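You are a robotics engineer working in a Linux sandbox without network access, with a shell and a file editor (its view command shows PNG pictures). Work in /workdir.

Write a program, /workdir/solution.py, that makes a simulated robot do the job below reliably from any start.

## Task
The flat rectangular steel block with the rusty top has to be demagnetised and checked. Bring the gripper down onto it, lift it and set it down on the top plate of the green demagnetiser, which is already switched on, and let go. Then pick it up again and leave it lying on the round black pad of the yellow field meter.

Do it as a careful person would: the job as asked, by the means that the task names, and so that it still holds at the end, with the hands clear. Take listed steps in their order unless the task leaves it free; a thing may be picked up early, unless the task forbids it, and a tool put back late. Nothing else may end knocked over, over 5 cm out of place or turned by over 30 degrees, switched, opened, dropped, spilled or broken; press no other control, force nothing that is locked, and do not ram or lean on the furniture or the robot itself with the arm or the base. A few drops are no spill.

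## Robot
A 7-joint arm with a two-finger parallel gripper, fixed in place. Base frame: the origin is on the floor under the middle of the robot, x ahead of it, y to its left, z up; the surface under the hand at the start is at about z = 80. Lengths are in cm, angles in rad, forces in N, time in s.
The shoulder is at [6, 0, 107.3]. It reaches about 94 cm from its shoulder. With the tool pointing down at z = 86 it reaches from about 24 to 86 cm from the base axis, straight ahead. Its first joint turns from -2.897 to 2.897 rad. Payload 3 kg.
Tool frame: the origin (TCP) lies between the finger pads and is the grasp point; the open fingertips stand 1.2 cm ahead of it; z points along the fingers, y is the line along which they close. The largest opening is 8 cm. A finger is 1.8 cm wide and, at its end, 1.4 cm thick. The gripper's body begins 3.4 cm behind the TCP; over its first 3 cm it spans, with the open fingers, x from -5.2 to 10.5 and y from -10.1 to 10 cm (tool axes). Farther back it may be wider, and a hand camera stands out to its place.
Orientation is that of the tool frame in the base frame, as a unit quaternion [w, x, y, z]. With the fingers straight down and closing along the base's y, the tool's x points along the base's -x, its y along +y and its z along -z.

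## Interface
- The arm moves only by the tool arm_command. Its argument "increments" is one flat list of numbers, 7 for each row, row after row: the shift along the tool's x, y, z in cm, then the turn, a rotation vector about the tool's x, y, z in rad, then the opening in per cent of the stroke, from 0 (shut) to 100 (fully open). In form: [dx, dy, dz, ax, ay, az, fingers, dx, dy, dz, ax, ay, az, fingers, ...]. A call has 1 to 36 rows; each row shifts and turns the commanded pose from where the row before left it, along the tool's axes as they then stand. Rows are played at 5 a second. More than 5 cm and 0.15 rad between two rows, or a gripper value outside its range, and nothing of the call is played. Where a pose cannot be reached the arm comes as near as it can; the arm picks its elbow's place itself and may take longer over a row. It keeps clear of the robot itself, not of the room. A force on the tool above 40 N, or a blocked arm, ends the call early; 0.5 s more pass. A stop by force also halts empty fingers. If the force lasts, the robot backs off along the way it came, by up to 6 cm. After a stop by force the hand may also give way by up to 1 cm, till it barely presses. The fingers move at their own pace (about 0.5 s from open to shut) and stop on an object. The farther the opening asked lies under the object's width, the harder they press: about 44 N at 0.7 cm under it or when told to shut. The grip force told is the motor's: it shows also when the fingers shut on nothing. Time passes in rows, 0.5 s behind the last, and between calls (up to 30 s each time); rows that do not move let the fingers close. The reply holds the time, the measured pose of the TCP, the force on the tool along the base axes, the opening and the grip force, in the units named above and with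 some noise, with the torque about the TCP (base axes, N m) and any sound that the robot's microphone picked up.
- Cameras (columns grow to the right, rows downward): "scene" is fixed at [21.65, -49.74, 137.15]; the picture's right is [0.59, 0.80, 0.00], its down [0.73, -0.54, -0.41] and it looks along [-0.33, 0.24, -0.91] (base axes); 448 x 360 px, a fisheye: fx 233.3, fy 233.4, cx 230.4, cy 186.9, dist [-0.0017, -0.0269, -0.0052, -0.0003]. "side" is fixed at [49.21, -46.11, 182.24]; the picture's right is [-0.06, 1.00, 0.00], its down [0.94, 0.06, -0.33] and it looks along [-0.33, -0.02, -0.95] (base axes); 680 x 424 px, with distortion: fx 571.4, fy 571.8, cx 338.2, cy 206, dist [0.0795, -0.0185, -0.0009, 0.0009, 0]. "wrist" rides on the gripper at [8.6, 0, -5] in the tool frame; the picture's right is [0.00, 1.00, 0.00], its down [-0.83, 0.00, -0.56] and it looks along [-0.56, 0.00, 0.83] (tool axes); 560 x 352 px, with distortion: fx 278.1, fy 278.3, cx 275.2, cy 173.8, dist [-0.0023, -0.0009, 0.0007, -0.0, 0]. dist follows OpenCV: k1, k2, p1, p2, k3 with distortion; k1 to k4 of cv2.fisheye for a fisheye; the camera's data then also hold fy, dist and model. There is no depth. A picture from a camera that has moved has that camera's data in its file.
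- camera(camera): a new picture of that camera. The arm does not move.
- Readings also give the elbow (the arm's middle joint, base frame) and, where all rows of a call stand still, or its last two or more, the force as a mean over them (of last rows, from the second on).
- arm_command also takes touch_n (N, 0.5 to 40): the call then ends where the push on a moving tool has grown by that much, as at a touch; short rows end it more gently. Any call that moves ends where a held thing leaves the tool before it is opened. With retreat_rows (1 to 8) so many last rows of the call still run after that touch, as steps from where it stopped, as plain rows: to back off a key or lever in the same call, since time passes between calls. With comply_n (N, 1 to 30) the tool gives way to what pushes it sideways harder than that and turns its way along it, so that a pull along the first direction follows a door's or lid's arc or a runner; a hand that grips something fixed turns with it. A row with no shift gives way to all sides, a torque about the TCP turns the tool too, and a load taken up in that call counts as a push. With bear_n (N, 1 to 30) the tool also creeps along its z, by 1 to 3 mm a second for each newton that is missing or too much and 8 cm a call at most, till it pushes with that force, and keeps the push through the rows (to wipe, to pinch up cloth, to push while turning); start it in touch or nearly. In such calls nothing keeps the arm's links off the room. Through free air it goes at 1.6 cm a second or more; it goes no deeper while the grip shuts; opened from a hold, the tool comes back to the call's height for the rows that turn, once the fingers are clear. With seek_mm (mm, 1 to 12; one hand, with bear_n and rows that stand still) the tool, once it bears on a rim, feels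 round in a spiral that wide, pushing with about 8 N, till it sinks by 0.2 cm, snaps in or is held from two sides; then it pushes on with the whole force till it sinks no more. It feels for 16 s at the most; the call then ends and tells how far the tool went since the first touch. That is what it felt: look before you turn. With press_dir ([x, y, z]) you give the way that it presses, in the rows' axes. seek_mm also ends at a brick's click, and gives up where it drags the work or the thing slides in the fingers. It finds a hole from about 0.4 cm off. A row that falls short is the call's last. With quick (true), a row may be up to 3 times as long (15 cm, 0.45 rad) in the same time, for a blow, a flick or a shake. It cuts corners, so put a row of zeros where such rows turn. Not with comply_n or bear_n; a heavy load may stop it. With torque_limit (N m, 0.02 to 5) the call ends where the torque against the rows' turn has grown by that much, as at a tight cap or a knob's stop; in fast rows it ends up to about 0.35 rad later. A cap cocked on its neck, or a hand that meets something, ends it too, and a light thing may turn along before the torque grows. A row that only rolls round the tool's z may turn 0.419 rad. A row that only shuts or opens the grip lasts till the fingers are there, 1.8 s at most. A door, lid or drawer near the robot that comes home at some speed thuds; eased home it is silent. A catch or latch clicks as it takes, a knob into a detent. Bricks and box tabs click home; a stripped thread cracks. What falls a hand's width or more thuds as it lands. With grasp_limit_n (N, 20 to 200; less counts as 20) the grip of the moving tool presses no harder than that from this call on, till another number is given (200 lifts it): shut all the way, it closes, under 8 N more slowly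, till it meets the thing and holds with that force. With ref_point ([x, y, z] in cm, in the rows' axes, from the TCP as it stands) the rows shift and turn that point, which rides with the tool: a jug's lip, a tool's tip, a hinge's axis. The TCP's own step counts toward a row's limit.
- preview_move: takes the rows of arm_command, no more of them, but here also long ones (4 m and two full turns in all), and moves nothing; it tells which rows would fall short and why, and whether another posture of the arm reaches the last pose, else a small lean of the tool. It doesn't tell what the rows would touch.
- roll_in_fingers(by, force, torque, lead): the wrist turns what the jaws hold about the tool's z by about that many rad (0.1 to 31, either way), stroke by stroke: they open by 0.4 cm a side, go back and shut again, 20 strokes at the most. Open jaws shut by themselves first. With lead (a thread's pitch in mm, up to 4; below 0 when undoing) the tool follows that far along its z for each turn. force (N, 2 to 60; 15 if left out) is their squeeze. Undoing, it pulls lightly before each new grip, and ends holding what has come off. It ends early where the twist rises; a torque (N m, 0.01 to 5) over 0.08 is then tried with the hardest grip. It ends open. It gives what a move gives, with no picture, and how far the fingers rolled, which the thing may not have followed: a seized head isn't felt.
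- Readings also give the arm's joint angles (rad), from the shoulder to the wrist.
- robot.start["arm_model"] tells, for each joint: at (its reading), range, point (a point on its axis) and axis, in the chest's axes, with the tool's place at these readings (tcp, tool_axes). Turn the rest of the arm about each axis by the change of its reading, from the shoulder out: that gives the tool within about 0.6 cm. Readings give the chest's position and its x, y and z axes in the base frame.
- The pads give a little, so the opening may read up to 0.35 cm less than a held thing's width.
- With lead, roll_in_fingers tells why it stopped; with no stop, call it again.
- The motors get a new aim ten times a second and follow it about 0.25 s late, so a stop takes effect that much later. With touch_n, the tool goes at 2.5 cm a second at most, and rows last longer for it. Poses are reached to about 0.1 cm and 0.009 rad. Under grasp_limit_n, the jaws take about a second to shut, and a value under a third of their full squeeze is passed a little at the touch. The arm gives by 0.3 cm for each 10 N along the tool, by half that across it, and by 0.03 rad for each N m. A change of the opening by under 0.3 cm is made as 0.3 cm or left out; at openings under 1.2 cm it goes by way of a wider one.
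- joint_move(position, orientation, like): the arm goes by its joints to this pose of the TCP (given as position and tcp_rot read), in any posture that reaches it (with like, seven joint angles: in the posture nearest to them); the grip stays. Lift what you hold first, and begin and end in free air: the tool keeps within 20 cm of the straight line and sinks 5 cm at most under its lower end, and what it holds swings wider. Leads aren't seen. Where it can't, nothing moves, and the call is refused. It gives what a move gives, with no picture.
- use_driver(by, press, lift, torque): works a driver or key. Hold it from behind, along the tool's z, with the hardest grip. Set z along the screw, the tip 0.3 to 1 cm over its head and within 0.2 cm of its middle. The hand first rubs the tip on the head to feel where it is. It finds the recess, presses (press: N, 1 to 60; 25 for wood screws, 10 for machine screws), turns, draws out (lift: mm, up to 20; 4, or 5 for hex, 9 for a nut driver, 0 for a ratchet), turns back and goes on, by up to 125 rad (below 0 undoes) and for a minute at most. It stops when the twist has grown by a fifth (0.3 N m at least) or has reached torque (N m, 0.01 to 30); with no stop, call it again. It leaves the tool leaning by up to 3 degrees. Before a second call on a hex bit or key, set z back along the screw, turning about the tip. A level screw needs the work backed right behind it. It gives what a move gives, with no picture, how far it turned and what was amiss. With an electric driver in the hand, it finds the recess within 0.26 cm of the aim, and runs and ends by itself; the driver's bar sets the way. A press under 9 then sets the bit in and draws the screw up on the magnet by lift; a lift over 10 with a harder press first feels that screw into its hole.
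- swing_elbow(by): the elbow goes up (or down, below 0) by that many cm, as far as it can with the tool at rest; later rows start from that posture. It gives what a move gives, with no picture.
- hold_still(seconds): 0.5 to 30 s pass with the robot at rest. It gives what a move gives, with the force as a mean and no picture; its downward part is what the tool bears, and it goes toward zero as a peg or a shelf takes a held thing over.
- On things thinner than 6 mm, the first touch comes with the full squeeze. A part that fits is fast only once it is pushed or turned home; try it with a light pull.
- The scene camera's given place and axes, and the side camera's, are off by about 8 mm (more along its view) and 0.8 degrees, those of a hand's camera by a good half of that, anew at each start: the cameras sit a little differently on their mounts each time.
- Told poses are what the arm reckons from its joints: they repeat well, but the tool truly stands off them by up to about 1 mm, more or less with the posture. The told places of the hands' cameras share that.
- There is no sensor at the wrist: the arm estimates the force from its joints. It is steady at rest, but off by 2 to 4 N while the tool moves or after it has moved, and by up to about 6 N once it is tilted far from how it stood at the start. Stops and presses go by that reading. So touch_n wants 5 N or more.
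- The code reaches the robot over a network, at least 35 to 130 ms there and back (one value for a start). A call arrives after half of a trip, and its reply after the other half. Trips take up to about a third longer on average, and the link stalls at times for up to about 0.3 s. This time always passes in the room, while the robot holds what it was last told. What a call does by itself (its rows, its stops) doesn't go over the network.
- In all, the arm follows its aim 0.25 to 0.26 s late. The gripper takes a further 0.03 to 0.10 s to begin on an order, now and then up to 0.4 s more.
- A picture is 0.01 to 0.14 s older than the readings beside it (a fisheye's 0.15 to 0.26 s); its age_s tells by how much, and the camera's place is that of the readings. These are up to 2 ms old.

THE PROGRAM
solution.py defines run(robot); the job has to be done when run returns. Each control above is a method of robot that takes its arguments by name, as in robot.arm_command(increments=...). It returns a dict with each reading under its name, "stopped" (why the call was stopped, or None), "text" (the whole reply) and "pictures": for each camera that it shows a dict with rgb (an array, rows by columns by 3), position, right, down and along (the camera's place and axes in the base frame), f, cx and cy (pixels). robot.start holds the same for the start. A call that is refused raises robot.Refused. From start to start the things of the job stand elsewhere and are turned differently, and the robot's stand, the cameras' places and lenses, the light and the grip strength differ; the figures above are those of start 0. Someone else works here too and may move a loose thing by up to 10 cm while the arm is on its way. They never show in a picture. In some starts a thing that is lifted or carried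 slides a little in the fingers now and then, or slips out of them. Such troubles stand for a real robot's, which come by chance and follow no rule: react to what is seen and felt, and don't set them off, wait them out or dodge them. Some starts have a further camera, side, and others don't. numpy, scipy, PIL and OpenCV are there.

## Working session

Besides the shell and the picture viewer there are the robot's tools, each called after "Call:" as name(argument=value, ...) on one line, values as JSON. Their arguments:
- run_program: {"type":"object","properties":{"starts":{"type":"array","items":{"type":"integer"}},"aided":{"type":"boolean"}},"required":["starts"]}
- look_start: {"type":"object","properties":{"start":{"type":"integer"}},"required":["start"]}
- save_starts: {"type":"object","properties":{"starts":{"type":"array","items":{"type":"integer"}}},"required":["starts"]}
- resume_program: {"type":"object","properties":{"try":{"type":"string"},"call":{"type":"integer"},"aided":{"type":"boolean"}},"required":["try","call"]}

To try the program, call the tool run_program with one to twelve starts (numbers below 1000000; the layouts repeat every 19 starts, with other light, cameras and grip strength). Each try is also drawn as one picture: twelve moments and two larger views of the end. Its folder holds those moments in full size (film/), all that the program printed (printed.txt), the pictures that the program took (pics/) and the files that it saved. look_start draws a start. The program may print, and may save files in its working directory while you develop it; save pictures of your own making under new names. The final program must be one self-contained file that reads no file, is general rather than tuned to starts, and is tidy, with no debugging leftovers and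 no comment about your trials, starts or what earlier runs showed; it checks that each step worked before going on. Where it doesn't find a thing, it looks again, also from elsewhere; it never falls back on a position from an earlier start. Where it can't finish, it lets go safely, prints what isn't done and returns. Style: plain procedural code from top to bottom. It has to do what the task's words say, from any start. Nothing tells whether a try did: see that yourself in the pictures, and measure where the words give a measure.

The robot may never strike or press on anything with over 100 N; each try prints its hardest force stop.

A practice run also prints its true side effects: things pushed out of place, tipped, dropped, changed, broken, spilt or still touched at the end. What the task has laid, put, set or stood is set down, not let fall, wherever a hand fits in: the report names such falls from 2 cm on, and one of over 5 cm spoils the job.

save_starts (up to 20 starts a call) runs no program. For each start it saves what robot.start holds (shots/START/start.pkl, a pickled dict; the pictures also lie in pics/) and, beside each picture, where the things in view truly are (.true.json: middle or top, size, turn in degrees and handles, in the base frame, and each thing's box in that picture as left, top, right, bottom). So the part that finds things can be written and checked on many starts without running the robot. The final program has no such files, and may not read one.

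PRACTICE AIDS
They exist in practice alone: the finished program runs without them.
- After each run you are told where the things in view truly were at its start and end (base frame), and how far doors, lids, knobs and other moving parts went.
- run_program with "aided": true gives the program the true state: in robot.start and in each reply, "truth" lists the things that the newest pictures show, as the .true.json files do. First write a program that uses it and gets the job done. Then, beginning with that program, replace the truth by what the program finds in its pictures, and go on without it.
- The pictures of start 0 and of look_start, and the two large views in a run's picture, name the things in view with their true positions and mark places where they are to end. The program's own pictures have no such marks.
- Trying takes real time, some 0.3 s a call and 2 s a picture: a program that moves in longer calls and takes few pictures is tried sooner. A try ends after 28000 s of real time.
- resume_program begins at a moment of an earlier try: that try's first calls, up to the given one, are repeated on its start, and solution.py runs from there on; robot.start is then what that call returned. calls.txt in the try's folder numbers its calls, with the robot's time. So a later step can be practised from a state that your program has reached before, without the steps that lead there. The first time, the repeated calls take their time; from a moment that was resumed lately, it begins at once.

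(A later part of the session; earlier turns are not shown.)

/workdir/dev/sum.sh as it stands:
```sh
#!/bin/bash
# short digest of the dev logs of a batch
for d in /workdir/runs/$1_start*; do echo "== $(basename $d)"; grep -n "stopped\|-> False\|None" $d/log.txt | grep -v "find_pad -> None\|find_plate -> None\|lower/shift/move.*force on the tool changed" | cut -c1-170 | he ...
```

Call:
run_program(starts=[31,132,134,135,136,137,138,139,140,141,142,143], aided=true)

```text
start 31: the program ran to its end; ended at 83 s after 47 calls; force stops 0; side effects: none; picture: runs/010_start31/film.png
truly, at the start (base frame, cm): flat steel block middle [41.1, 32.5, 81.7], turned -97.0 degrees; demagnetiser plate top [87.5, 3.0, 88.5], turned -90.0 degrees; field meter pad top [41.5, 0.0, 84.2], turned -90.0 degrees; field meter on key middle [35.4, -3.8, 84.1], slid to -0.0 (shut 0.0, open 0.2); field meter middle [40.5, 0.0, 82.1], turned -90.0 degrees; gauge zero button middle [53.1, -35.2, 109.3], slid to -0.0 (shut 0.0, open 0.4); steel bush middle [53.0, 1.5, 83.0], turned -84.0 degrees; gauge on button middle [53.1, -38.8, 109.3], slid to -0.0 (shut 0.0, open 0.4); gauge probe middle [56.5, -37.0, 105.5], slid to 0.0 (shut 0.0, open 10.5); gauge lever middle [51.0, -42.4, 115.7], turned to 0.0 degrees (shut 0.0, open 70.0); steel bush middle [56.5, 9.5, 82.5], turned -92.0 degrees; wire brush middle [65.5, 0.0, 82.0], turned -88.0 degrees; height gauge middle [59.0, -37.0, 104.7], turned -90.0 degrees; steel bush middle [53.0, 17.5, 82.0], turned -100.0 degrees
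truly, at the end (base frame, cm): flat steel block middle [41.4, -0.1, 85.9], turned -91.0 degrees; demagnetiser plate top [87.5, 3.0, 88.5], turned -90.0 degrees; field meter pad top [41.5, 0.0, 84.2], turned -90.0 degrees; field meter on key middle [35.4, -3.8, 84.1], slid to -0.0 (shut 0.0, open 0.2); field meter middle [40.5, 0.0, 82.1], turned -90.0 degrees; steel bush middle [53.0, 1.5, 83.0], turned -84.0 degrees; steel bush middle [56.5, 9.5, 82.5], turned -92.0 degrees; steel bush middle [53.0, 17.5, 82.0], turned -100.0 degrees; wire brush middle [65.5, 0.0, 82.0], turned -88.0 degrees; gauge zero button middle [53.1, -35.2, 109.3], slid to -0.0 (shut 0.0, open 0.4); grease tin middle [65.5, 19.5, 81.7], turned -90.0 degrees; gauge probe middle [56.5, -37.0, 105.5], slid to 0.0 (shut 0.0, open 10.5); gauge on button middle [53.1, -38.8, 109.3], slid to -0.0 (shut 0.0, open 0.4); tare key middle [61.8, 30.8, 85.0], slid to -0.0 (shut 0.0, open 0.2); height gauge middle [59.0, -37.0, 104.7], turned -90.0 degrees; demagnetiser switch middle [78.9, -4.4, 84.4], turned to 22.0 degrees (shut -22.0, open 22.0)
truly, parts that move: field meter on key slides from 0 (shut) to 2 (open) mm: -0 at the start, -0 to -0 on the way, -0 at the end; gauge zero button slides from 0 (shut) to 4 (open) mm: -0 at the start, -0 to -0 on the way, -0 at the end; gauge on button slides from 0 (shut) to 4 (open) mm: -0 at the start, -0 to -0 on the way, -0 at the end; gauge probe slides from 0 (shut) to 105 (open) mm: 0 at the start, 0 to 0 on the way, 0 at the end; gauge lever turns from 0 (shut) to 70 (open) degrees: 0 at the start, 0 to 0 on the way, 0 at the end; tare key slides from 0 (shut) to 2 (open) mm: -0 at the start, -0 to -0 on the way, -0 at the end; demagnetiser switch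 turns from -22 (shut) to 22 (open) degrees: 22 at the start, 22 to 22 on the way, 22 at the end
Done: set the block on the demagnetiser and let go
Done: leave the block on the field meter's pad

start 132: the program ran to its end; ended at 95 s after 49 calls; force stops 0; side effects: none; picture: runs/010_start132/film.png
truly, at the start (base frame, cm): flat steel block middle [32.8, 51.8, 81.7], turned 18.0 degrees; demagnetiser plate top [82.5, -2.0, 88.5], turned -90.0 degrees; field meter pad top [45.0, 13.3, 84.2], turned -90.0 degrees; gauge zero button middle [48.1, -40.2, 109.3], slid to -0.0 (shut 0.0, open 0.4); gauge probe middle [51.5, -42.0, 105.5], slid to 0.0 (shut 0.0, open 10.5); gauge on button middle [48.1, -43.8, 109.3], slid to -0.0 (shut 0.0, open 0.4); field meter on key middle [38.9, 9.5, 84.1], slid to -0.0 (shut 0.0, open 0.2); height gauge middle [54.0, -42.0, 104.7], turned -90.0 degrees; gauge lever middle [46.0, -47.4, 115.7], turned to 0.0 degrees (shut 0.0, open 70.0); field meter middle [44.0, 13.3, 82.1], turned -90.0 degrees; steel bush middle [56.5, 14.8, 83.0], turned -84.0 degrees; demagnetiser switch middle [73.9, -9.4, 84.4], turned to 22.0 degrees (shut -22.0, open 22.0)
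truly, at the end (base frame, cm): flat steel block middle [45.0, 13.3, 85.9], turned 91.0 degrees; demagnetiser plate top [82.5, -2.0, 88.5], turned -90.0 degrees; field meter pad top [45.0, 13.3, 84.2], turned -90.0 degrees; field meter on key middle [38.9, 9.5, 84.1], slid to -0.0 (shut 0.0, open 0.2); field meter middle [44.1, 13.3, 82.1], turned -90.0 degrees; steel bush middle [56.5, 14.8, 83.0], turned -84.0 degrees; steel bush middle [60.0, 22.8, 82.5], turned -92.0 degrees; steel bush middle [56.5, 30.8, 82.0], turned -100.0 degrees; wire brush middle [69.0, 13.3, 82.0], turned -88.0 degrees; grease tin middle [69.0, 32.8, 81.7], turned -90.0 degrees; tare key middle [65.3, 44.1, 85.0], slid to -0.0 (shut 0.0, open 0.2); demagnetiser switch middle [73.9, -9.4, 84.4], turned to 22.0 degrees (shut -22.0, open 22.0)
truly, parts that move: gauge zero button slides from 0 (shut) to 4 (open) mm: -0 at the start, -0 to -0 on the way, -0 at the end; gauge probe slides from 0 (shut) to 105 (open) mm: 0 at the start, 0 to 0 on the way, 0 at the end; gauge on button slides from 0 (shut) to 4 (open) mm: -0 at the start, -0 to -0 on the way, -0 at the end; field meter on key slides from 0 (shut) to 2 (open) mm: -0 at the start, -0 to -0 on the way, -0 at the end; gauge lever turns from 0 (shut) to 70 (open) degrees: 0 at the start, 0 to 0 on the way, 0 at the end; demagnetiser switch turns from -22 (shut) to 22 (open) degrees: 22 at the start, 22 to 22 on the way, 22 at the end; tare key slides from 0 (shut) to 2 (open) mm: -0 at the start, -0 to -0 on the way, -0 at the end; spray bottle trigger turns from 0 (shut) to 20 (open) degrees: -0 at the start, -0 to -0 on the way, -0 at the end
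Done: set the block on the demagnetiser and let go
Done: leave the block on the field meter's pad

start 134: the program ran to its end; ended at 92 s after 49 calls; force stops 0; side effects: none; picture: runs/010_start134/film.png
truly, at the start (base frame, cm): flat steel block middle [34.1, 32.8, 81.7], turned -115.0 degrees; demagnetiser plate top [82.5, -2.0, 88.5], turned -90.0 degrees; field meter pad top [34.7, -5.0, 84.2], turned -90.0 degrees; field meter on key middle [28.6, -8.8, 84.1], slid to -0.0 (shut 0.0, open 0.2); gauge zero button middle [48.1, -40.2, 109.3], slid to -0.0 (shut 0.0, open 0.4); field meter middle [33.7, -5.0, 82.1], turned -90.0 degrees; gauge on button middle [48.1, -43.8, 109.3], slid to -0.0 (shut 0.0, open 0.4); gauge probe middle [51.5, -42.0, 105.5], slid to 0.0 (shut 0.0, open 10.5); steel bush middle [46.2, -3.5, 83.0], turned -84.0 degrees; gauge lever middle [46.0, -47.4, 115.7], turned to 0.0 degrees (shut 0.0, open 70.0); height gauge middle [54.0, -42.0, 104.7], turned -90.0 degrees; wire brush middle [58.7, -5.0, 82.0], turned -88.0 degrees; steel bush middle [49.7, 4.5, 82.5], turned -92.0 degrees; steel bush middle [46.2, 12.5, 82.0], turned -100.0 degrees
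truly, at the end (base frame, cm): flat steel block middle [34.7, -5.0, 85.9], turned -90.0 degrees; demagnetiser plate top [82.5, -2.0, 88.5], turned -90.0 degrees; field meter pad top [34.7, -5.0, 84.2], turned -90.0 degrees; field meter on key middle [28.7, -8.8, 84.1], slid to -0.0 (shut 0.0, open 0.2); field meter middle [33.8, -5.0, 82.1], turned -90.0 degrees; steel bush middle [46.2, -3.5, 83.0], turned -84.0 degrees; steel bush middle [49.7, 4.5, 82.5], turned -92.0 degrees; steel bush middle [46.2, 12.5, 82.0], turned -100.0 degrees; wire brush middle [58.7, -5.0, 82.0], turned -88.0 degrees; gauge zero button middle [48.1, -40.2, 109.3], slid to -0.0 (shut 0.0, open 0.4); grease tin middle [58.7, 14.5, 81.7], turned -90.0 degrees; gauge probe middle [51.5, -42.0, 105.5], slid to 0.0 (shut 0.0, open 10.5); gauge on button middle [48.1, -43.8, 109.3], slid to -0.0 (shut 0.0, open 0.4); tare key middle [55.0, 25.8, 85.0], slid to -0.0 (shut 0.0, open 0.2); height gauge middle [54.0, -42.0, 104.7], turned -90.0 degrees; demagnetiser switch middle [73.9, -9.4, 84.4], turned to 22.0 degrees (shut -22.0, open 22.0)
truly, parts that move: field meter on key slides from 0 (shut) to 2 (open) mm: -0 at the start, -0 to -0 on the way, -0 at the end; gauge zero button slides from 0 (shut) to 4 (open) mm: -0 at the start, -0 to -0 on the way, -0 at the end; gauge on button slides from 0 (shut) to 4 (open) mm: -0 at the start, -0 to -0 on the way, -0 at the end; gauge probe slides from 0 (shut) to 105 (open) mm: 0 at the start, 0 to 0 on the way, 0 at the end; gauge lever turns from 0 (shut) to 70 (open) degrees: 0 at the start, 0 to 0 on the way, 0 at the end; tare key slides from 0 (shut) to 2 (open) mm: -0 at the start, -0 to -0 on the way, -0 at the end; demagnetiser switch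 turns from -22 (shut) to 22 (open) degrees: 22 at the start, 22 to 22 on the way, 22 at the end
Done: set the block on the demagnetiser and let go
Done: leave the block on the field meter's pad

start 135: the program ran to its end; ended at 80 s after 45 calls; force stops 0; side effects: none; picture: runs/010_start135/film.png
truly, at the start (base frame, cm): flat steel block middle [53.6, 18.4, 81.7], turned -29.0 degrees; demagnetiser plate top [77.5, -7.0, 88.5], turned -90.0 degrees; field meter pad top [44.0, -10.0, 84.2], turned -90.0 degrees; field meter on key middle [37.9, -13.8, 84.1], slid to -0.0 (shut 0.0, open 0.2); field meter middle [43.0, -10.0, 82.1], turned -90.0 degrees; gauge zero button middle [43.1, -45.2, 109.3], slid to -0.0 (shut 0.0, open 0.4); steel bush middle [55.5, -8.5, 83.0], turned -84.0 degrees; gauge probe middle [46.5, -47.0, 105.5], slid to 0.0 (shut 0.0, open 10.5); steel bush middle [59.0, -0.5, 82.5], turned -92.0 degrees; steel bush middle [55.5, 7.5, 82.0], turned -100.0 degrees; bench light switch middle [70.9, -31.0, 129.0], turned to -22.0 degrees (shut -22.0, open 22.0); gauge lever middle [41.0, -52.4, 115.7], turned to 0.0 degrees (shut 0.0, open 70.0); height gauge middle [49.0, -47.0, 104.7], turned -90.0 degrees
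truly, at the end (base frame, cm): flat steel block middle [44.0, -10.0, 85.9], turned 90.0 degrees; demagnetiser plate top [77.5, -7.0, 88.5], turned -90.0 degrees; field meter pad top [44.0, -10.0, 84.2], turned -90.0 degrees; field meter on key middle [37.9, -13.8, 84.1], slid to -0.0 (shut 0.0, open 0.2); field meter middle [43.1, -10.0, 82.1], turned -90.0 degrees; steel bush middle [55.5, -8.5, 83.0], turned -84.0 degrees; steel bush middle [59.0, -0.5, 82.5], turned -92.0 degrees; steel bush middle [55.5, 7.5, 82.0], turned -100.0 degrees; demagnetiser switch middle [68.9, -14.4, 84.4], turned to 22.0 degrees (shut -22.0, open 22.0); wire brush middle [68.0, -10.0, 82.0], turned -88.0 degrees; gauge zero button middle [43.1, -45.2, 109.3], slid to -0.0 (shut 0.0, open 0.4); gauge probe middle [46.5, -47.0, 105.5], slid to 0.0 (shut 0.0, open 10.5); grease tin middle [68.0, 9.5, 81.7], turned -90.0 degrees; height gauge middle [49.0, -47.0, 104.7], turned -90.0 degrees; tare key middle [64.1, 20.6, 85.0], slid to -0.0 (shut 0.0, open 0.2); bench light switch middle [70.9, -31.0, 129.0], turned to -22.0 degrees (shut -22.0, open 22.0)
truly, parts that move: field meter on key slides from 0 (shut) to 2 (open) mm: -0 at the start, -0 to -0 on the way, -0 at the end; gauge zero button slides from 0 (shut) to 4 (open) mm: -0 at the start, -0 to -0 on the way, -0 at the end; gauge probe slides from 0 (shut) to 105 (open) mm: 0 at the start, 0 to 0 on the way, 0 at the end; bench light switch turns from -22 (shut) to 22 (open) degrees: -22 at the start, -22 to -22 on the way, -22 at the end; gauge lever turns from 0 (shut) to 70 (open) degrees: 0 at the start, 0 to 0 on the way, 0 at the end; demagnetiser switch turns from -22 (shut) to 22 (open) degrees: 22 at the start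, 22 to 22 on the way, 22 at the end; tare key slides from 0 (shut) to 2 (open) mm: -0 at the start, -0 to -0 on the way, -0 at the end; spray bottle trigger turns from 0 (shut) to 20 (open) degrees: -0 at the start, -0 to -0 on the way, -0 at the end
Done: set the block on the demagnetiser and let go
Done: leave the block on the field meter's pad

start 136: the program ran to its end; ended at 149 s after 83 calls; force stops 0; side effects: none; picture: runs/010_start136/film.png
truly, at the start (base frame, cm): flat steel block middle [48.8, 50.7, 81.7], turned -18.0 degrees; demagnetiser plate top [87.5, -2.0, 88.5], turned -90.0 degrees; field meter pad top [50.0, 8.0, 84.2], turned -90.0 degrees; steel bush middle [61.5, 25.5, 82.0], turned -100.0 degrees; field meter on key middle [43.9, 4.2, 84.1], slid to -0.0 (shut 0.0, open 0.2); field meter middle [49.0, 8.0, 82.1], turned -90.0 degrees
truly, at the end (base frame, cm): flat steel block middle [50.0, 8.0, 85.9], turned 90.0 degrees; demagnetiser plate top [87.5, -2.0, 88.5], turned -90.0 degrees; field meter pad top [50.0, 8.0, 84.2], turned -90.0 degrees; field meter on key middle [43.9, 4.2, 84.1], slid to -0.0 (shut 0.0, open 0.2); field meter middle [49.1, 8.0, 82.1], turned -90.0 degrees; steel bush middle [61.5, 9.5, 83.0], turned -84.0 degrees; steel bush middle [65.0, 17.5, 82.5], turned -92.0 degrees; steel bush middle [61.5, 25.5, 82.0], turned -100.0 degrees; wire brush middle [74.0, 8.0, 82.0], turned -88.0 degrees; grease tin middle [74.0, 27.5, 81.7], turned -90.0 degrees; demagnetiser switch middle [78.9, -9.4, 84.4], turned to 22.0 degrees (shut -22.0, open 22.0); tare key middle [70.3, 38.8, 85.0], slid to -0.0 (shut 0.0, open 0.2)
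truly, parts that move: field meter on key slides from 0 (shut) to 2 (open) mm: -0 at the start, -0 to -0 on the way, -0 at the end; tare key slides from 0 (shut) to 2 (open) mm: -0 at the start, -0 to -0 on the way, -0 at the end; demagnetiser switch turns from -22 (shut) to 22 (open) degrees: 22 at the start, 22 to 22 on the way, 22 at the end; bench light switch turns from -22 (shut) to 22 (open) degrees: -22 at the start, -22 to -22 on the way, -22 at the end; gauge probe slides from 0 (shut) to 105 (open) mm: 0 at the start, 0 to 0 on the way, 0 at the end
Done: set the block on the demagnetiser and let go
Done: leave the block on the field meter's pad

start 137: the program ran to its end; ended at 107 s after 63 calls; force stops 0; side effects: none; picture: runs/010_start137/film.png
truly, at the start (base frame, cm): flat steel block middle [49.5, 7.9, 81.7], turned 171.0 degrees; demagnetiser plate top [87.5, -7.0, 88.5], turned -90.0 degrees; field meter pad top [50.0, -18.1, 84.2], turned -90.0 degrees; flanged stub middle [61.5, 30.9, 82.2], turned -90.0 degrees; tare key middle [70.3, 12.7, 85.0], slid to -0.0 (shut 0.0, open 0.2)
truly, at the end (base frame, cm): flat steel block middle [50.0, -18.0, 85.9], turned -90.0 degrees; demagnetiser plate top [87.5, -7.0, 88.5], turned -90.0 degrees; field meter pad top [50.0, -18.1, 84.2], turned -90.0 degrees; field meter on key middle [43.9, -21.9, 84.1], slid to -0.0 (shut 0.0, open 0.2); field meter middle [49.0, -18.1, 82.1], turned -90.0 degrees; steel bush middle [61.5, -16.6, 83.0], turned -84.0 degrees; gauge zero button middle [53.1, -45.2, 109.3], slid to -0.0 (shut 0.0, open 0.4); steel bush middle [65.0, -8.6, 82.5], turned -92.0 degrees; gauge probe middle [56.5, -47.0, 105.5], slid to 0.0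 (shut 0.0, open 10.5); steel bush middle [61.5, -0.6, 82.0], turned -100.0 degrees; gauge on button middle [53.1, -48.8, 109.3], slid to -0.0 (shut 0.0, open 0.4); height gauge middle [59.0, -47.0, 104.7], turned -90.0 degrees; wire brush middle [74.0, -18.1, 82.0], turned -88.0 degrees; demagnetiser switch middle [78.9, -14.4, 84.4], turned to 22.0 degrees (shut -22.0, open 22.0); gauge lever middle [51.0, -52.4, 115.7], turned to 0.0 degrees (shut 0.0, open 70.0); grease tin middle [74.0, 1.4, 81.7], turned -90.0 degrees
truly, parts that move: tare key slides from 0 (shut) to 2 (open) mm: -0 at the start, -0 to -0 on the way, -0 at the end; field meter on key slides from 0 (shut) to 2 (open) mm: -0 at the start, -0 to -0 on the way, -0 at the end; gauge zero button slides from 0 (shut) to 4 (open) mm: -0 at the start, -0 to -0 on the way, -0 at the end; gauge probe slides from 0 (shut) to 105 (open) mm: 0 at the start, 0 to 0 on the way, 0 at the end; demagnetiser switch turns from -22 (shut) to 22 (open) degrees: 22 at the start, 22 to 22 on the way, 22 at the end; gauge on button slides from 0 (shut) to 4 (open) mm: -0 at the start, -0 to -0 on the way, -0 at the end; spray bottle trigger turns from 0 (shut) to 20 (open) degrees: -0 at the start, -0 to -0 on the way, -0 at the end; bench light switch turns from -22 (shut) to 22 (open) degrees: -22 at the start, -22 to -22 on the way, -22 at the end
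Done: set the block on the demagnetiser and let go
Done: leave the block on the field meter's pad

start 138: the program ran to its end; ended at 90 s after 49 calls; force stops 0; side effects: none; picture: runs/010_start138/film.png
truly, at the start (base frame, cm): flat steel block middle [28.6, 32.6, 81.7], turned -109.0 degrees; demagnetiser plate top [77.5, -2.0, 88.5], turned -90.0 degrees; field meter pad top [40.0, -12.8, 84.2], turned -90.0 degrees; flanged stub middle [51.5, 36.2, 82.2], turned -90.0 degrees; tare key middle [60.3, 18.0, 85.0], slid to -0.0 (shut 0.0, open 0.2)
truly, at the end (base frame, cm): flat steel block middle [40.1, -12.7, 85.9], turned -89.0 degrees; demagnetiser plate top [77.5, -2.0, 88.5], turned -90.0 degrees; field meter pad top [40.0, -12.8, 84.2], turned -90.0 degrees; field meter on key middle [33.9, -16.6, 84.1], slid to -0.0 (shut 0.0, open 0.2); field meter middle [39.1, -12.8, 82.1], turned -90.0 degrees; steel bush middle [51.5, -11.3, 83.0], turned -84.0 degrees; gauge zero button middle [43.1, -40.2, 109.3], slid to -0.0 (shut 0.0, open 0.4); steel bush middle [55.0, -3.3, 82.5], turned -92.0 degrees; gauge probe middle [46.5, -42.0, 105.5], slid to 0.0 (shut 0.0, open 10.5); steel bush middle [51.5, 4.7, 82.0], turned -100.0 degrees; gauge on button middle [43.1, -43.8, 109.3], slid to -0.0 (shut 0.0, open 0.4); height gauge middle [49.0, -42.0, 104.7], turned -90.0 degrees; wire brush middle [64.0, -12.8, 82.0], turned -88.0 degrees; demagnetiser switch middle [68.9, -9.4, 84.4], turned to 22.0 degrees (shut -22.0, open 22.0); gauge lever middle [41.0, -47.4, 115.7], turned to 0.0 degrees (shut 0.0, open 70.0); grease tin middle [64.0, 6.7, 81.7], turned -90.0 degrees
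truly, parts that move: tare key slides from 0 (shut) to 2 (open) mm: -0 at the start, -0 to -0 on the way, -0 at the end; field meter on key slides from 0 (shut) to 2 (open) mm: -0 at the start, -0 to -0 on the way, -0 at the end; demagnetiser switch turns from -22 (shut) to 22 (open) degrees: 22 at the start, 22 to 22 on the way, 22 at the end; gauge zero button slides from 0 (shut) to 4 (open) mm: -0 at the start, -0 to -0 on the way, -0 at the end; gauge probe slides from 0 (shut) to 105 (open) mm: 0 at the start, 0 to 0 on the way, 0 at the end; gauge on button slides from 0 (shut) to 4 (open) mm: -0 at the start, -0 to -0 on the way, -0 at the end; spray bottle trigger turns from 0 (shut) to 20 (open) degrees: -0 at the start, -0 to -0 on the way, -0 at the end; bench light switch turns from -22 (shut) to 22 (open) degrees: -22 at the start, -22 to -22 on the way, -22 at the end
Done: set the block on the demagnetiser and let go
Done: leave the block on the field meter's pad

start 139: the program ran to its end; ended at 84 s after 47 calls; force stops 0; side effects: none; picture: runs/010_start139/film.png
truly, at the start (base frame, cm): flat steel block middle [38.9, 15.0, 81.7], turned 125.0 degrees; demagnetiser plate top [82.5, -2.0, 88.5], turned -90.0 degrees; field meter pad top [36.6, -5.0, 84.2], turned -90.0 degrees; gauge zero button middle [48.1, -40.2, 109.3], slid to -0.0 (shut 0.0, open 0.4); gauge on button middle [48.1, -43.8, 109.3], slid to -0.0 (shut 0.0, open 0.4); field meter on key middle [30.5, -8.8, 84.1], slid to -0.0 (shut 0.0, open 0.2); gauge probe middle [51.5, -42.0, 105.5], slid to 0.0 (shut 0.0, open 10.5); gauge lever middle [46.0, -47.4, 115.7], turned to 0.0 degrees (shut 0.0, open 70.0); field meter middle [35.6, -5.0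, 82.1], turned -90.0 degrees; height gauge middle [54.0, -42.0, 104.7], turned -90.0 degrees; steel bush middle [48.1, -3.5, 83.0], turned -84.0 degrees; wire brush middle [60.6, -5.0, 82.0], turned -88.0 degrees; steel bush middle [51.6, 4.5, 82.5], turned -92.0 degrees; steel bush middle [48.1, 12.5, 82.0], turned -100.0 degrees
truly, at the end (base frame, cm): flat steel block middle [36.6, -5.0, 85.9], turned -89.0 degrees; demagnetiser plate top [82.5, -2.0, 88.5], turned -90.0 degrees; field meter pad top [36.6, -5.0, 84.2], turned -90.0 degrees; field meter on key middle [30.5, -8.8, 84.1], slid to -0.0 (shut 0.0, open 0.2); field meter middle [35.7, -5.0, 82.1], turned -90.0 degrees; steel bush middle [48.1, -3.5, 83.0], turned -84.0 degrees; steel bush middle [51.6, 4.5, 82.5], turned -92.0 degrees; steel bush middle [48.1, 12.5, 82.0], turned -100.0 degrees; wire brush middle [60.6, -5.0, 82.0], turned -88.0 degrees; gauge zero button middle [48.1, -40.2, 109.3], slid to -0.0 (shut 0.0, open 0.4); grease tin middle [60.6, 14.5, 81.7], turned -90.0 degrees; gauge probe middle [51.5, -42.0, 105.5], slid to 0.0 (shut 0.0, open 10.5); gauge on button middle [48.1, -43.8, 109.3], slid to -0.0 (shut 0.0, open 0.4); tare key middle [56.9, 25.8, 85.0], slid to -0.0 (shut 0.0, open 0.2); height gauge middle [54.0, -42.0, 104.7], turned -90.0 degrees; demagnetiser switch middle [73.9, -9.4, 84.4], turned to 22.0 degrees (shut -22.0, open 22.0)
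truly, parts that move: gauge zero button slides from 0 (shut) to 4 (open) mm: -0 at the start, -0 to -0 on the way, -0 at the end; gauge on button slides from 0 (shut) to 4 (open) mm: -0 at the start, -0 to -0 on the way, -0 at the end; field meter on key slides from 0 (shut) to 2 (open) mm: -0 at the start, -0 to -0 on the way, -0 at the end; gauge probe slides from 0 (shut) to 105 (open) mm: 0 at the start, 0 to 0 on the way, 0 at the end; gauge lever turns from 0 (shut) to 70 (open) degrees: 0 at the start, 0 to 0 on the way, 0 at the end; tare key slides from 0 (shut) to 2 (open) mm: -0 at the start, -0 to -0 on the way, -0 at the end; demagnetiser switch turns from -22 (shut) to 22 (open) degrees: 22 at the start, 22 to 22 on the way, 22 at the end
Done: set the block on the demagnetiser and let go
Done: leave the block on the field meter's pad

start 140: the program ran to its end; ended at 100 s after 60 calls; force stops 0; side effects: none; picture: runs/010_start140/film.png
truly, at the start (base frame, cm): flat steel block middle [39.2, 14.2, 81.7], turned -155.0 degrees; demagnetiser plate top [77.5, -7.0, 88.5], turned -90.0 degrees; field meter pad top [43.2, -10.0, 84.2], turned -90.0 degrees; field meter on key middle [37.1, -13.8, 84.1], slid to -0.0 (shut 0.0, open 0.2); field meter middle [42.2, -10.0, 82.1], turned -90.0 degrees; steel bush middle [54.7, -8.5, 83.0], turned -84.0 degrees; steel bush middle [58.2, -0.5, 82.5], turned -92.0 degrees; steel bush middle [54.7, 7.5, 82.0], turned -100.0 degrees; wire brush middle [67.2, -10.0, 82.0], turned -88.0 degrees; demagnetiser switch middle [68.9, -14.4, 84.4], turned to 22.0 degrees (shut -22.0, open 22.0); grease tin middle [67.2, 9.5, 81.7], turned -90.0 degrees; tare key middle [63.5,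 20.8, 85.0], slid to -0.0 (shut 0.0, open 0.2); gauge zero button middle [43.1, -45.2, 109.3], slid to -0.0 (shut 0.0, open 0.4)
truly, at the end (base frame, cm): flat steel block middle [43.3, -10.0, 85.9], turned -90.0 degrees; demagnetiser plate top [77.5, -7.0, 88.5], turned -90.0 degrees; field meter pad top [43.3, -10.0, 84.2], turned -90.0 degrees; field meter on key middle [37.2, -13.8, 84.1], slid to -0.0 (shut 0.0, open 0.2); field meter middle [42.3, -10.0, 82.1], turned -90.0 degrees; steel bush middle [54.7, -8.5, 83.0], turned -84.0 degrees; steel bush middle [58.2, -0.5, 82.5], turned -92.0 degrees; steel bush middle [54.7, 7.5, 82.0], turned -100.0 degrees; wire brush middle [67.2, -10.0, 82.0], turned -88.0 degrees; demagnetiser switch middle [68.9, -14.4, 84.4], turned to 22.0 degrees (shut -22.0, open 22.0); gauge zero button middle [43.1, -45.2, 109.3], slid to -0.0 (shut 0.0, open 0.4); gauge probe middle [46.5, -47.0, 105.5], slid to 0.0 (shut 0.0, open 10.5); grease tin middle [67.2, 9.5, 81.7], turned -90.0 degrees; height gauge middle [49.0, -47.0, 104.7], turned -90.0 degrees; gauge on button middle [43.1, -48.8, 109.3], slid to -0.0 (shut 0.0, open 0.4); tare key middle [63.5, 20.8, 85.0], slid to -0.0 (shut 0.0, open 0.2)
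truly, parts that move: field meter on key slides from 0 (shut) to 2 (open) mm: -0 at the start, -0 to -0 on the way, -0 at the end; demagnetiser switch turns from -22 (shut) to 22 (open) degrees: 22 at the start, 22 to 22 on the way, 22 at the end; tare key slides from 0 (shut) to 2 (open) mm: -0 at the start, -0 to -0 on the way, -0 at the end; gauge zero button slides from 0 (shut) to 4 (open) mm: -0 at the start, -0 to -0 on the way, -0 at the end; gauge probe slides from 0 (shut) to 105 (open) mm: 0 at the start, 0 to 0 on the way, 0 at the end; gauge on button slides from 0 (shut) to 4 (open) mm: -0 at the start, -0 to -0 on the way, -0 at the end; spray bottle trigger turns from 0 (shut) to 20 (open) degrees: -0 at the start, -0 to -0 on the way, -0 at the end
Done: set the block on the demagnetiser and let go
Done: leave the block on the field meter's pad

start 141: the program ran to its end; ended at 85 s after 47 calls; force stops 0; side effects: none; picture: runs/010_start141/film.png
truly, at the start (base frame, cm): flat steel block middle [51.1, 33.0, 81.7], turned 2.0 degrees; demagnetiser plate top [87.5, -7.0, 88.5], turned -90.0 degrees; field meter pad top [50.0, -6.9, 84.2], turned -90.0 degrees; field meter on key middle [43.9, -10.7, 84.1], slid to -0.0 (shut 0.0, open 0.2); field meter middle [49.0, -6.9, 82.1], turned -90.0 degrees; steel bush middle [61.5, -5.4, 83.0], turned -84.0 degrees; steel bush middle [65.0, 2.6, 82.5], turned -92.0 degrees; steel bush middle [61.5, 10.6, 82.0], turned -100.0 degrees; wire brush middle [74.0, -6.9, 82.0], turned -88.0 degrees; demagnetiser switch middle [78.9, -14.4, 84.4], turned to 22.0 degrees (shut -22.0, open 22.0); height gauge middle [59.0, -47.0, 104.7], turned -90.0 degrees
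truly, at the end (base frame, cm): flat steel block middle [50.1, -7.0, 85.9], turned 91.0 degrees; demagnetiser plate top [87.5, -7.0, 88.5], turned -90.0 degrees; field meter pad top [50.0, -6.9, 84.2], turned -90.0 degrees; field meter on key middle [43.9, -10.7, 84.1], slid to -0.0 (shut 0.0, open 0.2); field meter middle [49.1, -6.9, 82.1], turned -90.0 degrees; steel bush middle [61.5, -5.4, 83.0], turned -84.0 degrees; steel bush middle [65.0, 2.6, 82.5], turned -92.0 degrees; steel bush middle [61.5, 10.6, 82.0], turned -100.0 degrees; wire brush middle [74.0, -6.9, 82.0], turned -88.0 degrees; demagnetiser switch middle [78.9, -14.4, 84.4], turned to 22.0 degrees (shut -22.0, open 22.0); grease tin middle [74.0, 12.6, 81.7], turned -90.0 degrees; tare key middle [70.3, 23.9, 85.0], slid to -0.0 (shut 0.0, open 0.2); height gauge middle [59.0, -47.0, 104.7], turned -90.0 degrees
truly, parts that move: field meter on key slides from 0 (shut) to 2 (open) mm: -0 at the start, -0 to -0 on the way, -0 at the end; demagnetiser switch turns from -22 (shut) to 22 (open) degrees: 22 at the start, 22 to 22 on the way, 22 at the end; gauge probe slides from 0 (shut) to 105 (open) mm: 0 at the start, 0 to 0 on the way, 0 at the end; tare key slides from 0 (shut) to 2 (open) mm: -0 at the start, -0 to -0 on the way, -0 at the end
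Done: set the block on the demagnetiser and let go
Done: leave the block on the field meter's pad

start 142: the program ran to its end; ended at 101 s after 56 calls; force stops 0; side effects: none; picture: runs/010_start142/film.png
truly, at the start (base frame, cm): flat steel block middle [36.9, 38.3, 81.7], turned 69.0 degrees; demagnetiser plate top [82.5, -7.0, 88.5], turned -90.0 degrees; field meter pad top [45.0, -3.5, 84.2], turned -90.0 degrees; field meter on key middle [38.9, -7.3, 84.1], slid to -0.0 (shut 0.0, open 0.2); field meter middle [44.0, -3.5, 82.1], turned -90.0 degrees; gauge zero button middle [48.1, -45.2, 109.3], slid to -0.0 (shut 0.0, open 0.4); steel bush middle [56.5, -2.0, 83.0], turned -84.0 degrees; gauge probe middle [51.5, -47.0, 105.5], slid to 0.0 (shut 0.0, open 10.5); gauge on button middle [48.1, -48.8, 109.3], slid to -0.0 (shut 0.0, open 0.4); height gauge middle [54.0, -47.0, 104.7], turned -90.0 degrees; wire brush middle [69.0, -3.5, 82.0], turned -88.0 degrees; steel bush middle [60.0, 6.0, 82.5], turned -92.0 degrees; demagnetiser switch middle [73.9, -14.4, 84.4], turned to 22.0 degrees (shut -22.0, open 22.0); gauge lever middle [46.0, -52.4, 115.7], turned to 0.0 degrees (shut 0.0, open 70.0); steel bush middle [56.5, 14.0, 82.0], turned -100.0 degrees
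truly, at the end (base frame, cm): flat steel block middle [45.0, -3.5, 85.9], turned 90.0 degrees; demagnetiser plate top [82.5, -7.0, 88.5], turned -90.0 degrees; field meter pad top [45.0, -3.5, 84.2], turned -90.0 degrees; field meter on key middle [38.9, -7.3, 84.1], slid to -0.0 (shut 0.0, open 0.2); field meter middle [44.0, -3.5, 82.1], turned -90.0 degrees; steel bush middle [56.5, -2.0, 83.0], turned -84.0 degrees; steel bush middle [60.0, 6.0, 82.5], turned -92.0 degrees; steel bush middle [56.5, 14.0, 82.0], turned -100.0 degrees; wire brush middle [69.0, -3.5, 82.0], turned -88.0 degrees; demagnetiser switch middle [73.9, -14.4, 84.4], turned to 22.0 degrees (shut -22.0, open 22.0); grease tin middle [69.0, 16.0, 81.7], turned -90.0 degrees; tare key middle [65.3, 27.3, 85.0], slid to -0.0 (shut 0.0, open 0.2); gauge zero button middle [48.1, -45.2, 109.3], slid to -0.0 (shut 0.0, open 0.4); gauge probe middle [51.5, -47.0, 105.5], slid to 0.0 (shut 0.0, open 10.5)
truly, parts that move: field meter on key slides from 0 (shut) to 2 (open) mm: -0 at the start, -0 to -0 on the way, -0 at the end; gauge zero button slides from 0 (shut) to 4 (open) mm: -0 at the start, -0 to -0 on the way, -0 at the end; gauge probe slides from 0 (shut) to 105 (open) mm: 0 at the start, 0 to 0 on the way, 0 at the end; gauge on button slides from 0 (shut) to 4 (open) mm: -0 at the start, -0 to -0 on the way, -0 at the end; demagnetiser switch turns from -22 (shut) to 22 (open) degrees: 22 at the start, 22 to 22 on the way, 22 at the end; gauge lever turns from 0 (shut) to 70 (open) degrees: 0 at the start, 0 to 0 on the way, 0 at the end; tare key slides from 0 (shut) to 2 (open) mm: -0 at the start, -0 to -0 on the way, -0 at the end
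Done: set the block on the demagnetiser and let go
Done: leave the block on the field meter's pad

start 143: the program ran to its end; ended at 123 s after 73 calls; force stops 0; side effects: none; picture: runs/010_start143/film.png
truly, at the start (base frame, cm): flat steel block middle [46.6, 51.6, 81.7], turned -9.0 degrees; demagnetiser plate top [82.5, -2.0, 88.5], turned -90.0 degrees; field meter pad top [45.0, 12.1, 84.2], turned -90.0 degrees; field meter on key middle [38.9, 8.3, 84.1], slid to -0.0 (shut 0.0, open 0.2); field meter middle [44.0, 12.1, 82.1], turned -90.0 degrees; steel bush middle [56.5, 13.6, 83.0], turned -84.0 degrees; steel bush middle [56.5, 29.6, 82.0], turned -100.0 degrees; steel bush middle [60.0, 21.6, 82.5], turned -92.0 degrees
truly, at the end (base frame, cm): flat steel block middle [45.0, 12.0, 85.9], turned 90.0 degrees; demagnetiser plate top [82.5, -2.0, 88.5], turned -90.0 degrees; field meter pad top [45.1, 12.1, 84.2], turned -90.0 degrees; field meter on key middle [39.0, 8.3, 84.1], slid to -0.0 (shut 0.0, open 0.2); field meter middle [44.1, 12.1, 82.1], turned -90.0 degrees; steel bush middle [56.5, 13.6, 83.0], turned -84.0 degrees; steel bush middle [60.0, 21.6, 82.5], turned -92.0 degrees; steel bush middle [56.5, 29.6, 82.0], turned -100.0 degrees; wire brush middle [69.0, 12.1, 82.0], turned -88.0 degrees; grease tin middle [69.0, 31.6, 81.7], turned -90.0 degrees; demagnetiser switch middle [73.9, -9.4, 84.4], turned to 22.0 degrees (shut -22.0, open 22.0); tare key middle [65.3, 42.9, 85.0], slid to -0.0 (shut 0.0, open 0.2)
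truly, parts that move: field meter on key slides from 0 (shut) to 2 (open) mm: -0 at the start, -0 to -0 on the way, -0 at the end; demagnetiser switch turns from -22 (shut) to 22 (open) degrees: 22 at the start, 22 to 22 on the way, 22 at the end; tare key slides from 0 (shut) to 2 (open) mm: -0 at the start, -0 to -0 on the way, -0 at the end; spray bottle trigger turns from 0 (shut) to 20 (open) degrees: -0 at the start, -0 to -0 on the way, -0 at the end; bench light switch turns from -22 (shut) to 22 (open) degrees: -22 at the start, -22 to -22 on the way, -22 at the end; gauge probe slides from 0 (shut) to 105 (open) mm: 0 at the start, 0 to 0 on the way, 0 at the end
Done: set the block on the demagnetiser and let go
Done: leave the block on the field meter's pad
```

```bash
cd /workdir; dev/sum.sh 010 12; cut -c1-190 runs/010_start136/log.txt | sed -n '28,140p'
```

```text
== 010_start132
6:      find_block -> None
11:      find_block -> None
== 010_start134
6:      find_block -> None
10:      find_block -> None
== 010_start135
== 010_start136
53: 27 t47 pick_up/carry/move [50.7, 55.83, 89.1] F[1.0, -1.0, -2.0] gap 0.00/24 stopped in row 7: the held thing left the tool; the commanded pose is  
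56:      pick_up -> False
72: 37 t64 carry_to_plate/carry/move [58.31, 46.13, 93.61] F[1.0, -1.0, -2.0] gap 0.00/25 stopped in row 7: the held thing left the tool; the commanded pose is  
75:      carry_to_plate -> False
87: 45 t78 pick_up/grip/move [56.49, 50.1, 82.56] F[-1.0, -1.0, 2.0] gap 7.98/0 stopped in row 13: the force on the tool changed by as much as was ask 
124: 63 t113 carry_to_pad/carry/move [76.98, -1.87, 93.57] F[0.0, -1.0, 0.0] gap 0.00/26 stopped in row 7: the held thing left the tool; the commanded pose is  
127:      carry_to_pad -> False
== 010_start137
86: 43 t73 pick_up/carry/move [87.24, -6.98, 93.52] F[2.0, -1.0, 0.0] gap 0.00/15 stopped in row 5: the held thing left the tool; the commanded pose is  
89:      pick_up -> False
== 010_start138
== 010_start139
6:      find_block -> None
== 010_start140
78: 39 t66 pick_up/carry/move [77.46, -7.14, 93.57] F[-0.0, 2.0, 1.0] gap 0.85/1 stopped in row 6: the held thing left the tool; the commanded pose is  
82:      pick_up -> False
== 010_start141
6:      find_block -> None
== 010_start142
6:      find_block -> None
45: 22 t38 pick_up/carry/move [36.88, 38.34, 90.03] F[1.0, 2.0, -1.0] gap 0.00/21 stopped in row 8: the held thing left the tool; the commanded pose is  
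48:      pick_up -> False
== 010_start143
86: 43 t76 pick_up/carry/move [82.1, -1.94, 93.5] F[-0.0, -2.0, 0.0] gap 0.00/18 stopped in row 5: the held thing left the tool; the commanded pose is  
89:      pick_up -> False
105: 53 t92 carry_to_pad/carry/move [70.75, -2.05, 93.62] F[-2.0, -0.0, -1.0] gap 0.00/17 stopped in row 7: the held thing left the tool; the commanded pose is  
108:      carry_to_pad -> False
== 010_start31
6:      find_block -> None
      find_plate -> {'centre': [87.26, -1.92, 88.5], 'yaw': -0.0}
 14 t24 travel/move [67.31, -1.97, 96.51] F[0.0, -1.0, -1.0] gap 8.00/0  
 15 t29 pick_up/hover_over/travel/move [47.04, 49.92, 96.63] F[2.0, -2.0, 0.0] gap 8.00/0  
 16 pic pick_up/hover_over/spot_block/look
      TRUE [48.8, 50.7, 81.7] yaw -0.31 tilt 0
      find_block -> {'centre': [48.85, 50.74, 81.75], 'yaw': 2.83, 'score': 0.69, 'shown': 0.96} up [0.0, 0.0, 1.0]
 17 t32 pick_up/hover_over/move [47.93, 51.04, 88.67] F[1.0, -1.0, 0.0] gap 8.00/0  
 18 pic pick_up/hover_over/spot_block/look
      TRUE [50.7, 55.8, 81.7] yaw -0.31 tilt 0
      find_block -> {'centre': [50.77, 55.83, 81.75], 'yaw': 2.83, 'score': 0.72, 'shown': 1.0} up [0.0, 0.0, 1.0]
 19 t34 hover_over/travel/shift/move [47.89, 51.05, 96.58] F[2.0, -1.0, -0.0] gap 8.00/0  
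 20 t36 pick_up/hover_over/travel/move [48.83, 56.42, 96.38] F[0.0, -2.0, -1.0] gap 8.00/0  
 21 pic pick_up/hover_over/spot_block/look
      TRUE [50.7, 55.8, 81.7] yaw -0.31 tilt 0
      find_block -> {'centre': [50.66, 55.85, 81.75], 'yaw': 2.83, 'score': 0.71, 'shown': 1.0} up [0.0, 0.0, 1.0]
 22 t39 pick_up/hover_over/move [49.68, 56.21, 88.64] F[1.0, -2.0, 1.0] gap 8.00/0  
 23 pic pick_up/hover_over/spot_block/look
      TRUE [50.7, 55.8, 81.7] yaw -0.31 tilt 0
      find_block -> {'centre': [50.77, 55.87, 81.75], 'yaw': 2.83, 'score': 0.66, 'shown': 0.92} up [0.0, 0.0, 1.0]
 24 t43 pick_up/grip/move [50.7, 55.82, 82.09] F[-0.0, -3.0, 1.0] gap 8.00/0  
 25 t45 pick_up/grip/set_fingers [50.7, 55.81, 82.08] F[3.0, -1.0, 0.0] gap 6.01/34  
 26 pic grip/block_in_hand/look
      TRUE [50.7, 55.8, 81.8] yaw -0.31 tilt 0
      block_in_hand -> {'centre': [50.76, 55.94, 81.83], 'yaw': -0.32, 'score': 0.5, 'shown': 0.71} up [-0.0, -0.0, 1.0]
      grip -> True
 27 t47 pick_up/carry/move [50.7, 55.83, 89.1] F[1.0, -1.0, -2.0] gap 0.00/24 stopped in row 7: the held thing left the tool; the commanded pose is  
 28 t49 carry/let_go/release/set_fingers [50.73, 55.85, 89.13] F[1.0, -2.0, -2.0] gap 8.00/0  
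 29 t50 let_go/rise/shift/move [50.7, 55.85, 96.46] F[-0.0, -1.0, -2.0] gap 8.00/0  
      pick_up -> False
 30 pic spot_block/look
      TRUE [50.7, 56.0, 81.7] yaw -0.33 tilt 0
      find_block -> {'centre': [50.72, 56.02, 81.75], 'yaw': 2.82, 'score': 0.68, 'shown': 1.0} up [0.0, 0.0, 1.0]
 31 t53 pick_up/hover_over/move [49.81, 56.37, 88.66] F[1.0, -0.0, -2.0] gap 8.00/0  
 32 pic pick_up/hover_over/spot_block/look
      TRUE [50.7, 56.0, 81.7] yaw -0.33 tilt 0
      find_block -> {'centre': [50.76, 56.03, 81.75], 'yaw': 2.82, 'score': 0.62, 'shown': 0.84} up [0.0, 0.0, 1.0]
 33 t58 pick_up/grip/move [50.72, 56.04, 82.08] F[2.0, -1.0, -0.0] gap 8.00/0  
 34 t59 pick_up/grip/set_fingers [50.7, 56.01, 82.09] F[-2.0, -2.0, 6.0] gap 6.01/33  
 35 pic grip/block_in_hand/look
      TRUE [50.7, 56.0, 81.8] yaw -0.33 tilt 0
      block_in_hand -> {'centre': [50.76, 56.15, 81.82], 'yaw': -0.33, 'score': 0.53, 'shown': 0.81} up [-0.0, -0.0, 1.0]
      grip -> True
 36 t62 pick_up/carry/move [50.67, 56.08, 93.43] F[-1.0, -2.0, -18.0] gap 6.01/34  
      pick_up -> True
 37 t64 carry_to_plate/carry/move [58.31, 46.13, 93.61] F[1.0, -1.0, -2.0] gap 0.00/25 stopped in row 7: the held thing left the tool; the commanded pose is  
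 38 t67 carry/let_go/release/set_fingers [58.32, 46.13, 93.63] F[1.0, -1.0, -1.0] gap 8.00/0  
 39 t68 let_go/rise/shift/move [58.3, 46.16, 96.48] F[2.0, -3.0, -1.0] gap 8.00/0  
      carry_to_plate -> False
 40 pic spot_block/look
      TRUE [56.5, 50.0, 81.7] yaw -0.33 tilt 0
      find_block -> {'centre': [56.7, 49.98, 81.75], 'yaw': 2.81, 'score': 0.42, 'shown': 0.56} up [0.0, 0.0, 1.0]
 41 t71 pick_up/hover_over/travel/move [54.67, 50.61, 96.42] F[2.0, -2.0, 0.0] gap 8.00/0  
 42 pic pick_up/hover_over/spot_block/look
      TRUE [56.5, 50.0, 81.7] yaw -0.33 tilt 0
      find_block -> {'centre': [56.59, 50.06, 81.75], 'yaw': 2.83, 'score': 0.66, 'shown': 0.87} up [0.0, 0.0, 1.0]
 43 t74 pick_up/hover_over/move [55.66, 50.39, 88.67] F[1.0, -2.0, 0.0] gap 8.00/0  
 44 pic pick_up/hover_over/spot_block/look
      TRUE [56.5, 50.0, 81.7] yaw -0.33 tilt 0
      find_block -> {'centre': [56.62, 50.07, 81.75], 'yaw': 2.81, 'score': 0.66, 'shown': 0.91} up [0.0, 0.0, 1.0]
 45 t78 pick_up/grip/move [56.49, 50.1, 82.56] F[-1.0, -1.0, 2.0] gap 7.98/0 stopped in row 13: the force on the tool changed by as much as was ask 
 46 t80 pick_up/grip/set_fingers [56.48, 50.13, 82.57] F[-0.0, -3.0, 0.0] gap 6.01/34  
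 47 pic grip/block_in_hand/look
      TRUE [56.5, 50.1, 81.8] yaw -0.33 tilt 0
      block_in_hand -> {'centre': [56.49, 50.29, 81.81], 'yaw': -0.32, 'score': 0.54, 'shown': 0.75} up [-0.01, 0.0, 1.0]
      grip -> True
 48 t83 pick_up/carry/move [56.48, 50.1, 93.44] F[1.0, -1.0, -17.0] gap 6.01/34  
      pick_up -> True
 49 t89 carry_to_plate/carry/move [67.21, -1.94, 93.32] F[1.0, -1.0, -16.0] gap 6.01/34  
 50 pic carry_to_plate/above/block_in_hand/look
      TRUE [67.2, -1.9, 92.4] yaw 0.00 tilt 0
      block_in_hand -> {'centre': [67.29, -1.77, 92.49], 'yaw': -0.01, 'score': 0.68, 'shown': 0.87} up [-0.02, -0.0, 1.0]
 51 t93 carry_to_plate/carry/move [87.24, -2.0, 93.75] F[1.0, -0.0, -16.0] gap 6.01/34  
 52 pic carry_to_plate/look
      TRUE [87.2, -2.1, 92.8] yaw 0.00 tilt 0
      plate_in_place -> True
      carry_to_plate -> True
 53 t97 lower/shift/move [87.14, -1.93, 91.18] F[2.0, -2.0, -12.0] gap 6.01/34 stopped in row 16: the force on the tool changed by as much as was ask 
      lower -> True
 54 t99 set_down/release/set_fingers [87.11, -1.99, 91.06] F[0.0, -2.0, 0.0] gap 8.00/0  
 55 t101 set_down/rise/shift/move [87.11, -2.03, 96.52] F[2.0, -2.0, -1.0] gap 8.00/0  
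      set_down -> True
 56 pic spot_block/look
      TRUE [87.2, -2.0, 90.2] yaw 0.00 tilt 0
      find_block -> {'centre': [87.28, -1.9, 90.25], 'yaw': 3.14, 'score': 0.77, 'shown': 1.0} up [0.0, 0.0, 1.0]
 57 t103 pick_up/hover_over/move [86.3, -1.83, 97.2] F[2.0, -3.0, -1.0] gap 8.00/0  
 58 pic pick_up/hover_over/spot_block/look
      TRUE [87.2, -2.0, 90.2] yaw 0.00 tilt 0
      find_block -> {'centre': [87.28, -1.9, 90.25], 'yaw': -3.14, 'score': 0.76, 'shown': 1.0} up [0.0, 0.0, 1.0]
 59 t108 pick_up/grip/move [87.28, -1.98, 90.53] F[0.0, -1.0, 1.0] gap 8.00/0  
 60 t109 pick_up/grip/set_fingers [87.28, -1.96, 90.55] F[0.0, -1.0, 1.0] gap 6.01/34  
 61 pic grip/block_in_hand/look
      TRUE [87.2, -2.0, 90.2] yaw 0.00 tilt 0
      block_in_hand -> {'centre': [87.24, -1.82, 90.3], 'yaw': -0.0, 'score': 0.59, 'shown': 0.81} up [-0.0, -0.0, 1.0]
      grip -> True
 62 t112 pick_up/carry/move [87.28, -1.99, 93.54] F[1.0, -1.0, -17.0] gap 6.01/35  
      pick_up -> True
 63 t113 carry_to_pad/carry/move [76.98, -1.87, 93.57] F[0.0, -1.0, 0.0] gap 0.00/26 stopped in row 7: the held thing left the tool; the commanded pose is  
 64 t116 carry/let_go/release/set_fingers [77.02, -1.9, 93.49] F[2.0, -1.0, 0.0] gap 8.00/0  
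 65 t118 let_go/rise/shift/move [77.01, -1.92, 96.51] F[-0.0, -1.0, -2.0] gap 8.00/0  
      carry_to_pad -> False
 66 pic spot_block/look
      TRUE [83.0, -2.2, 90.2] yaw 0.00 tilt 0
      find_block -> {'centre': [83.07, -2.14, 90.25], 'yaw': 3.13, 'score': 0.77, 'shown': 0.95} up [0.0, 0.0, 1.0]
 67 t120 pick_up/hover_over/travel/move [82.91, -2.14, 97.25] F[1.0, -1.0, 0.0] gap 8.00/0  
 68 pic pick_up/hover_over/spot_block/look
      TRUE [83.0, -2.2, 90.2] yaw 0.00 tilt 0
      find_block -> {'centre': [83.14, -2.12, 90.25], 'yaw': 3.14, 'score': 0.73, 'shown': 1.0} up [0.0, 0.0, 1.0]
 69 t125 pick_up/grip/move [83.21, -2.04, 90.56] F[0.0, 0.0, -1.0] gap 8.00/0  
 70 t126 pick_up/grip/set_fingers [83.2, -2.06, 90.57] F[1.0, -2.0, 1.0] gap 6.01/34  
 71 pic grip/block_in_hand/look
      TRUE [83.0, -2.1, 90.3] yaw 0.00 tilt 0
      block_in_hand -> {'centre': [83.1, -1.96, 90.32], 'yaw': -0.02, 'score': 0.55, 'shown': 0.81} up [-0.02, -0.0, 1.0]
      grip -> True
```

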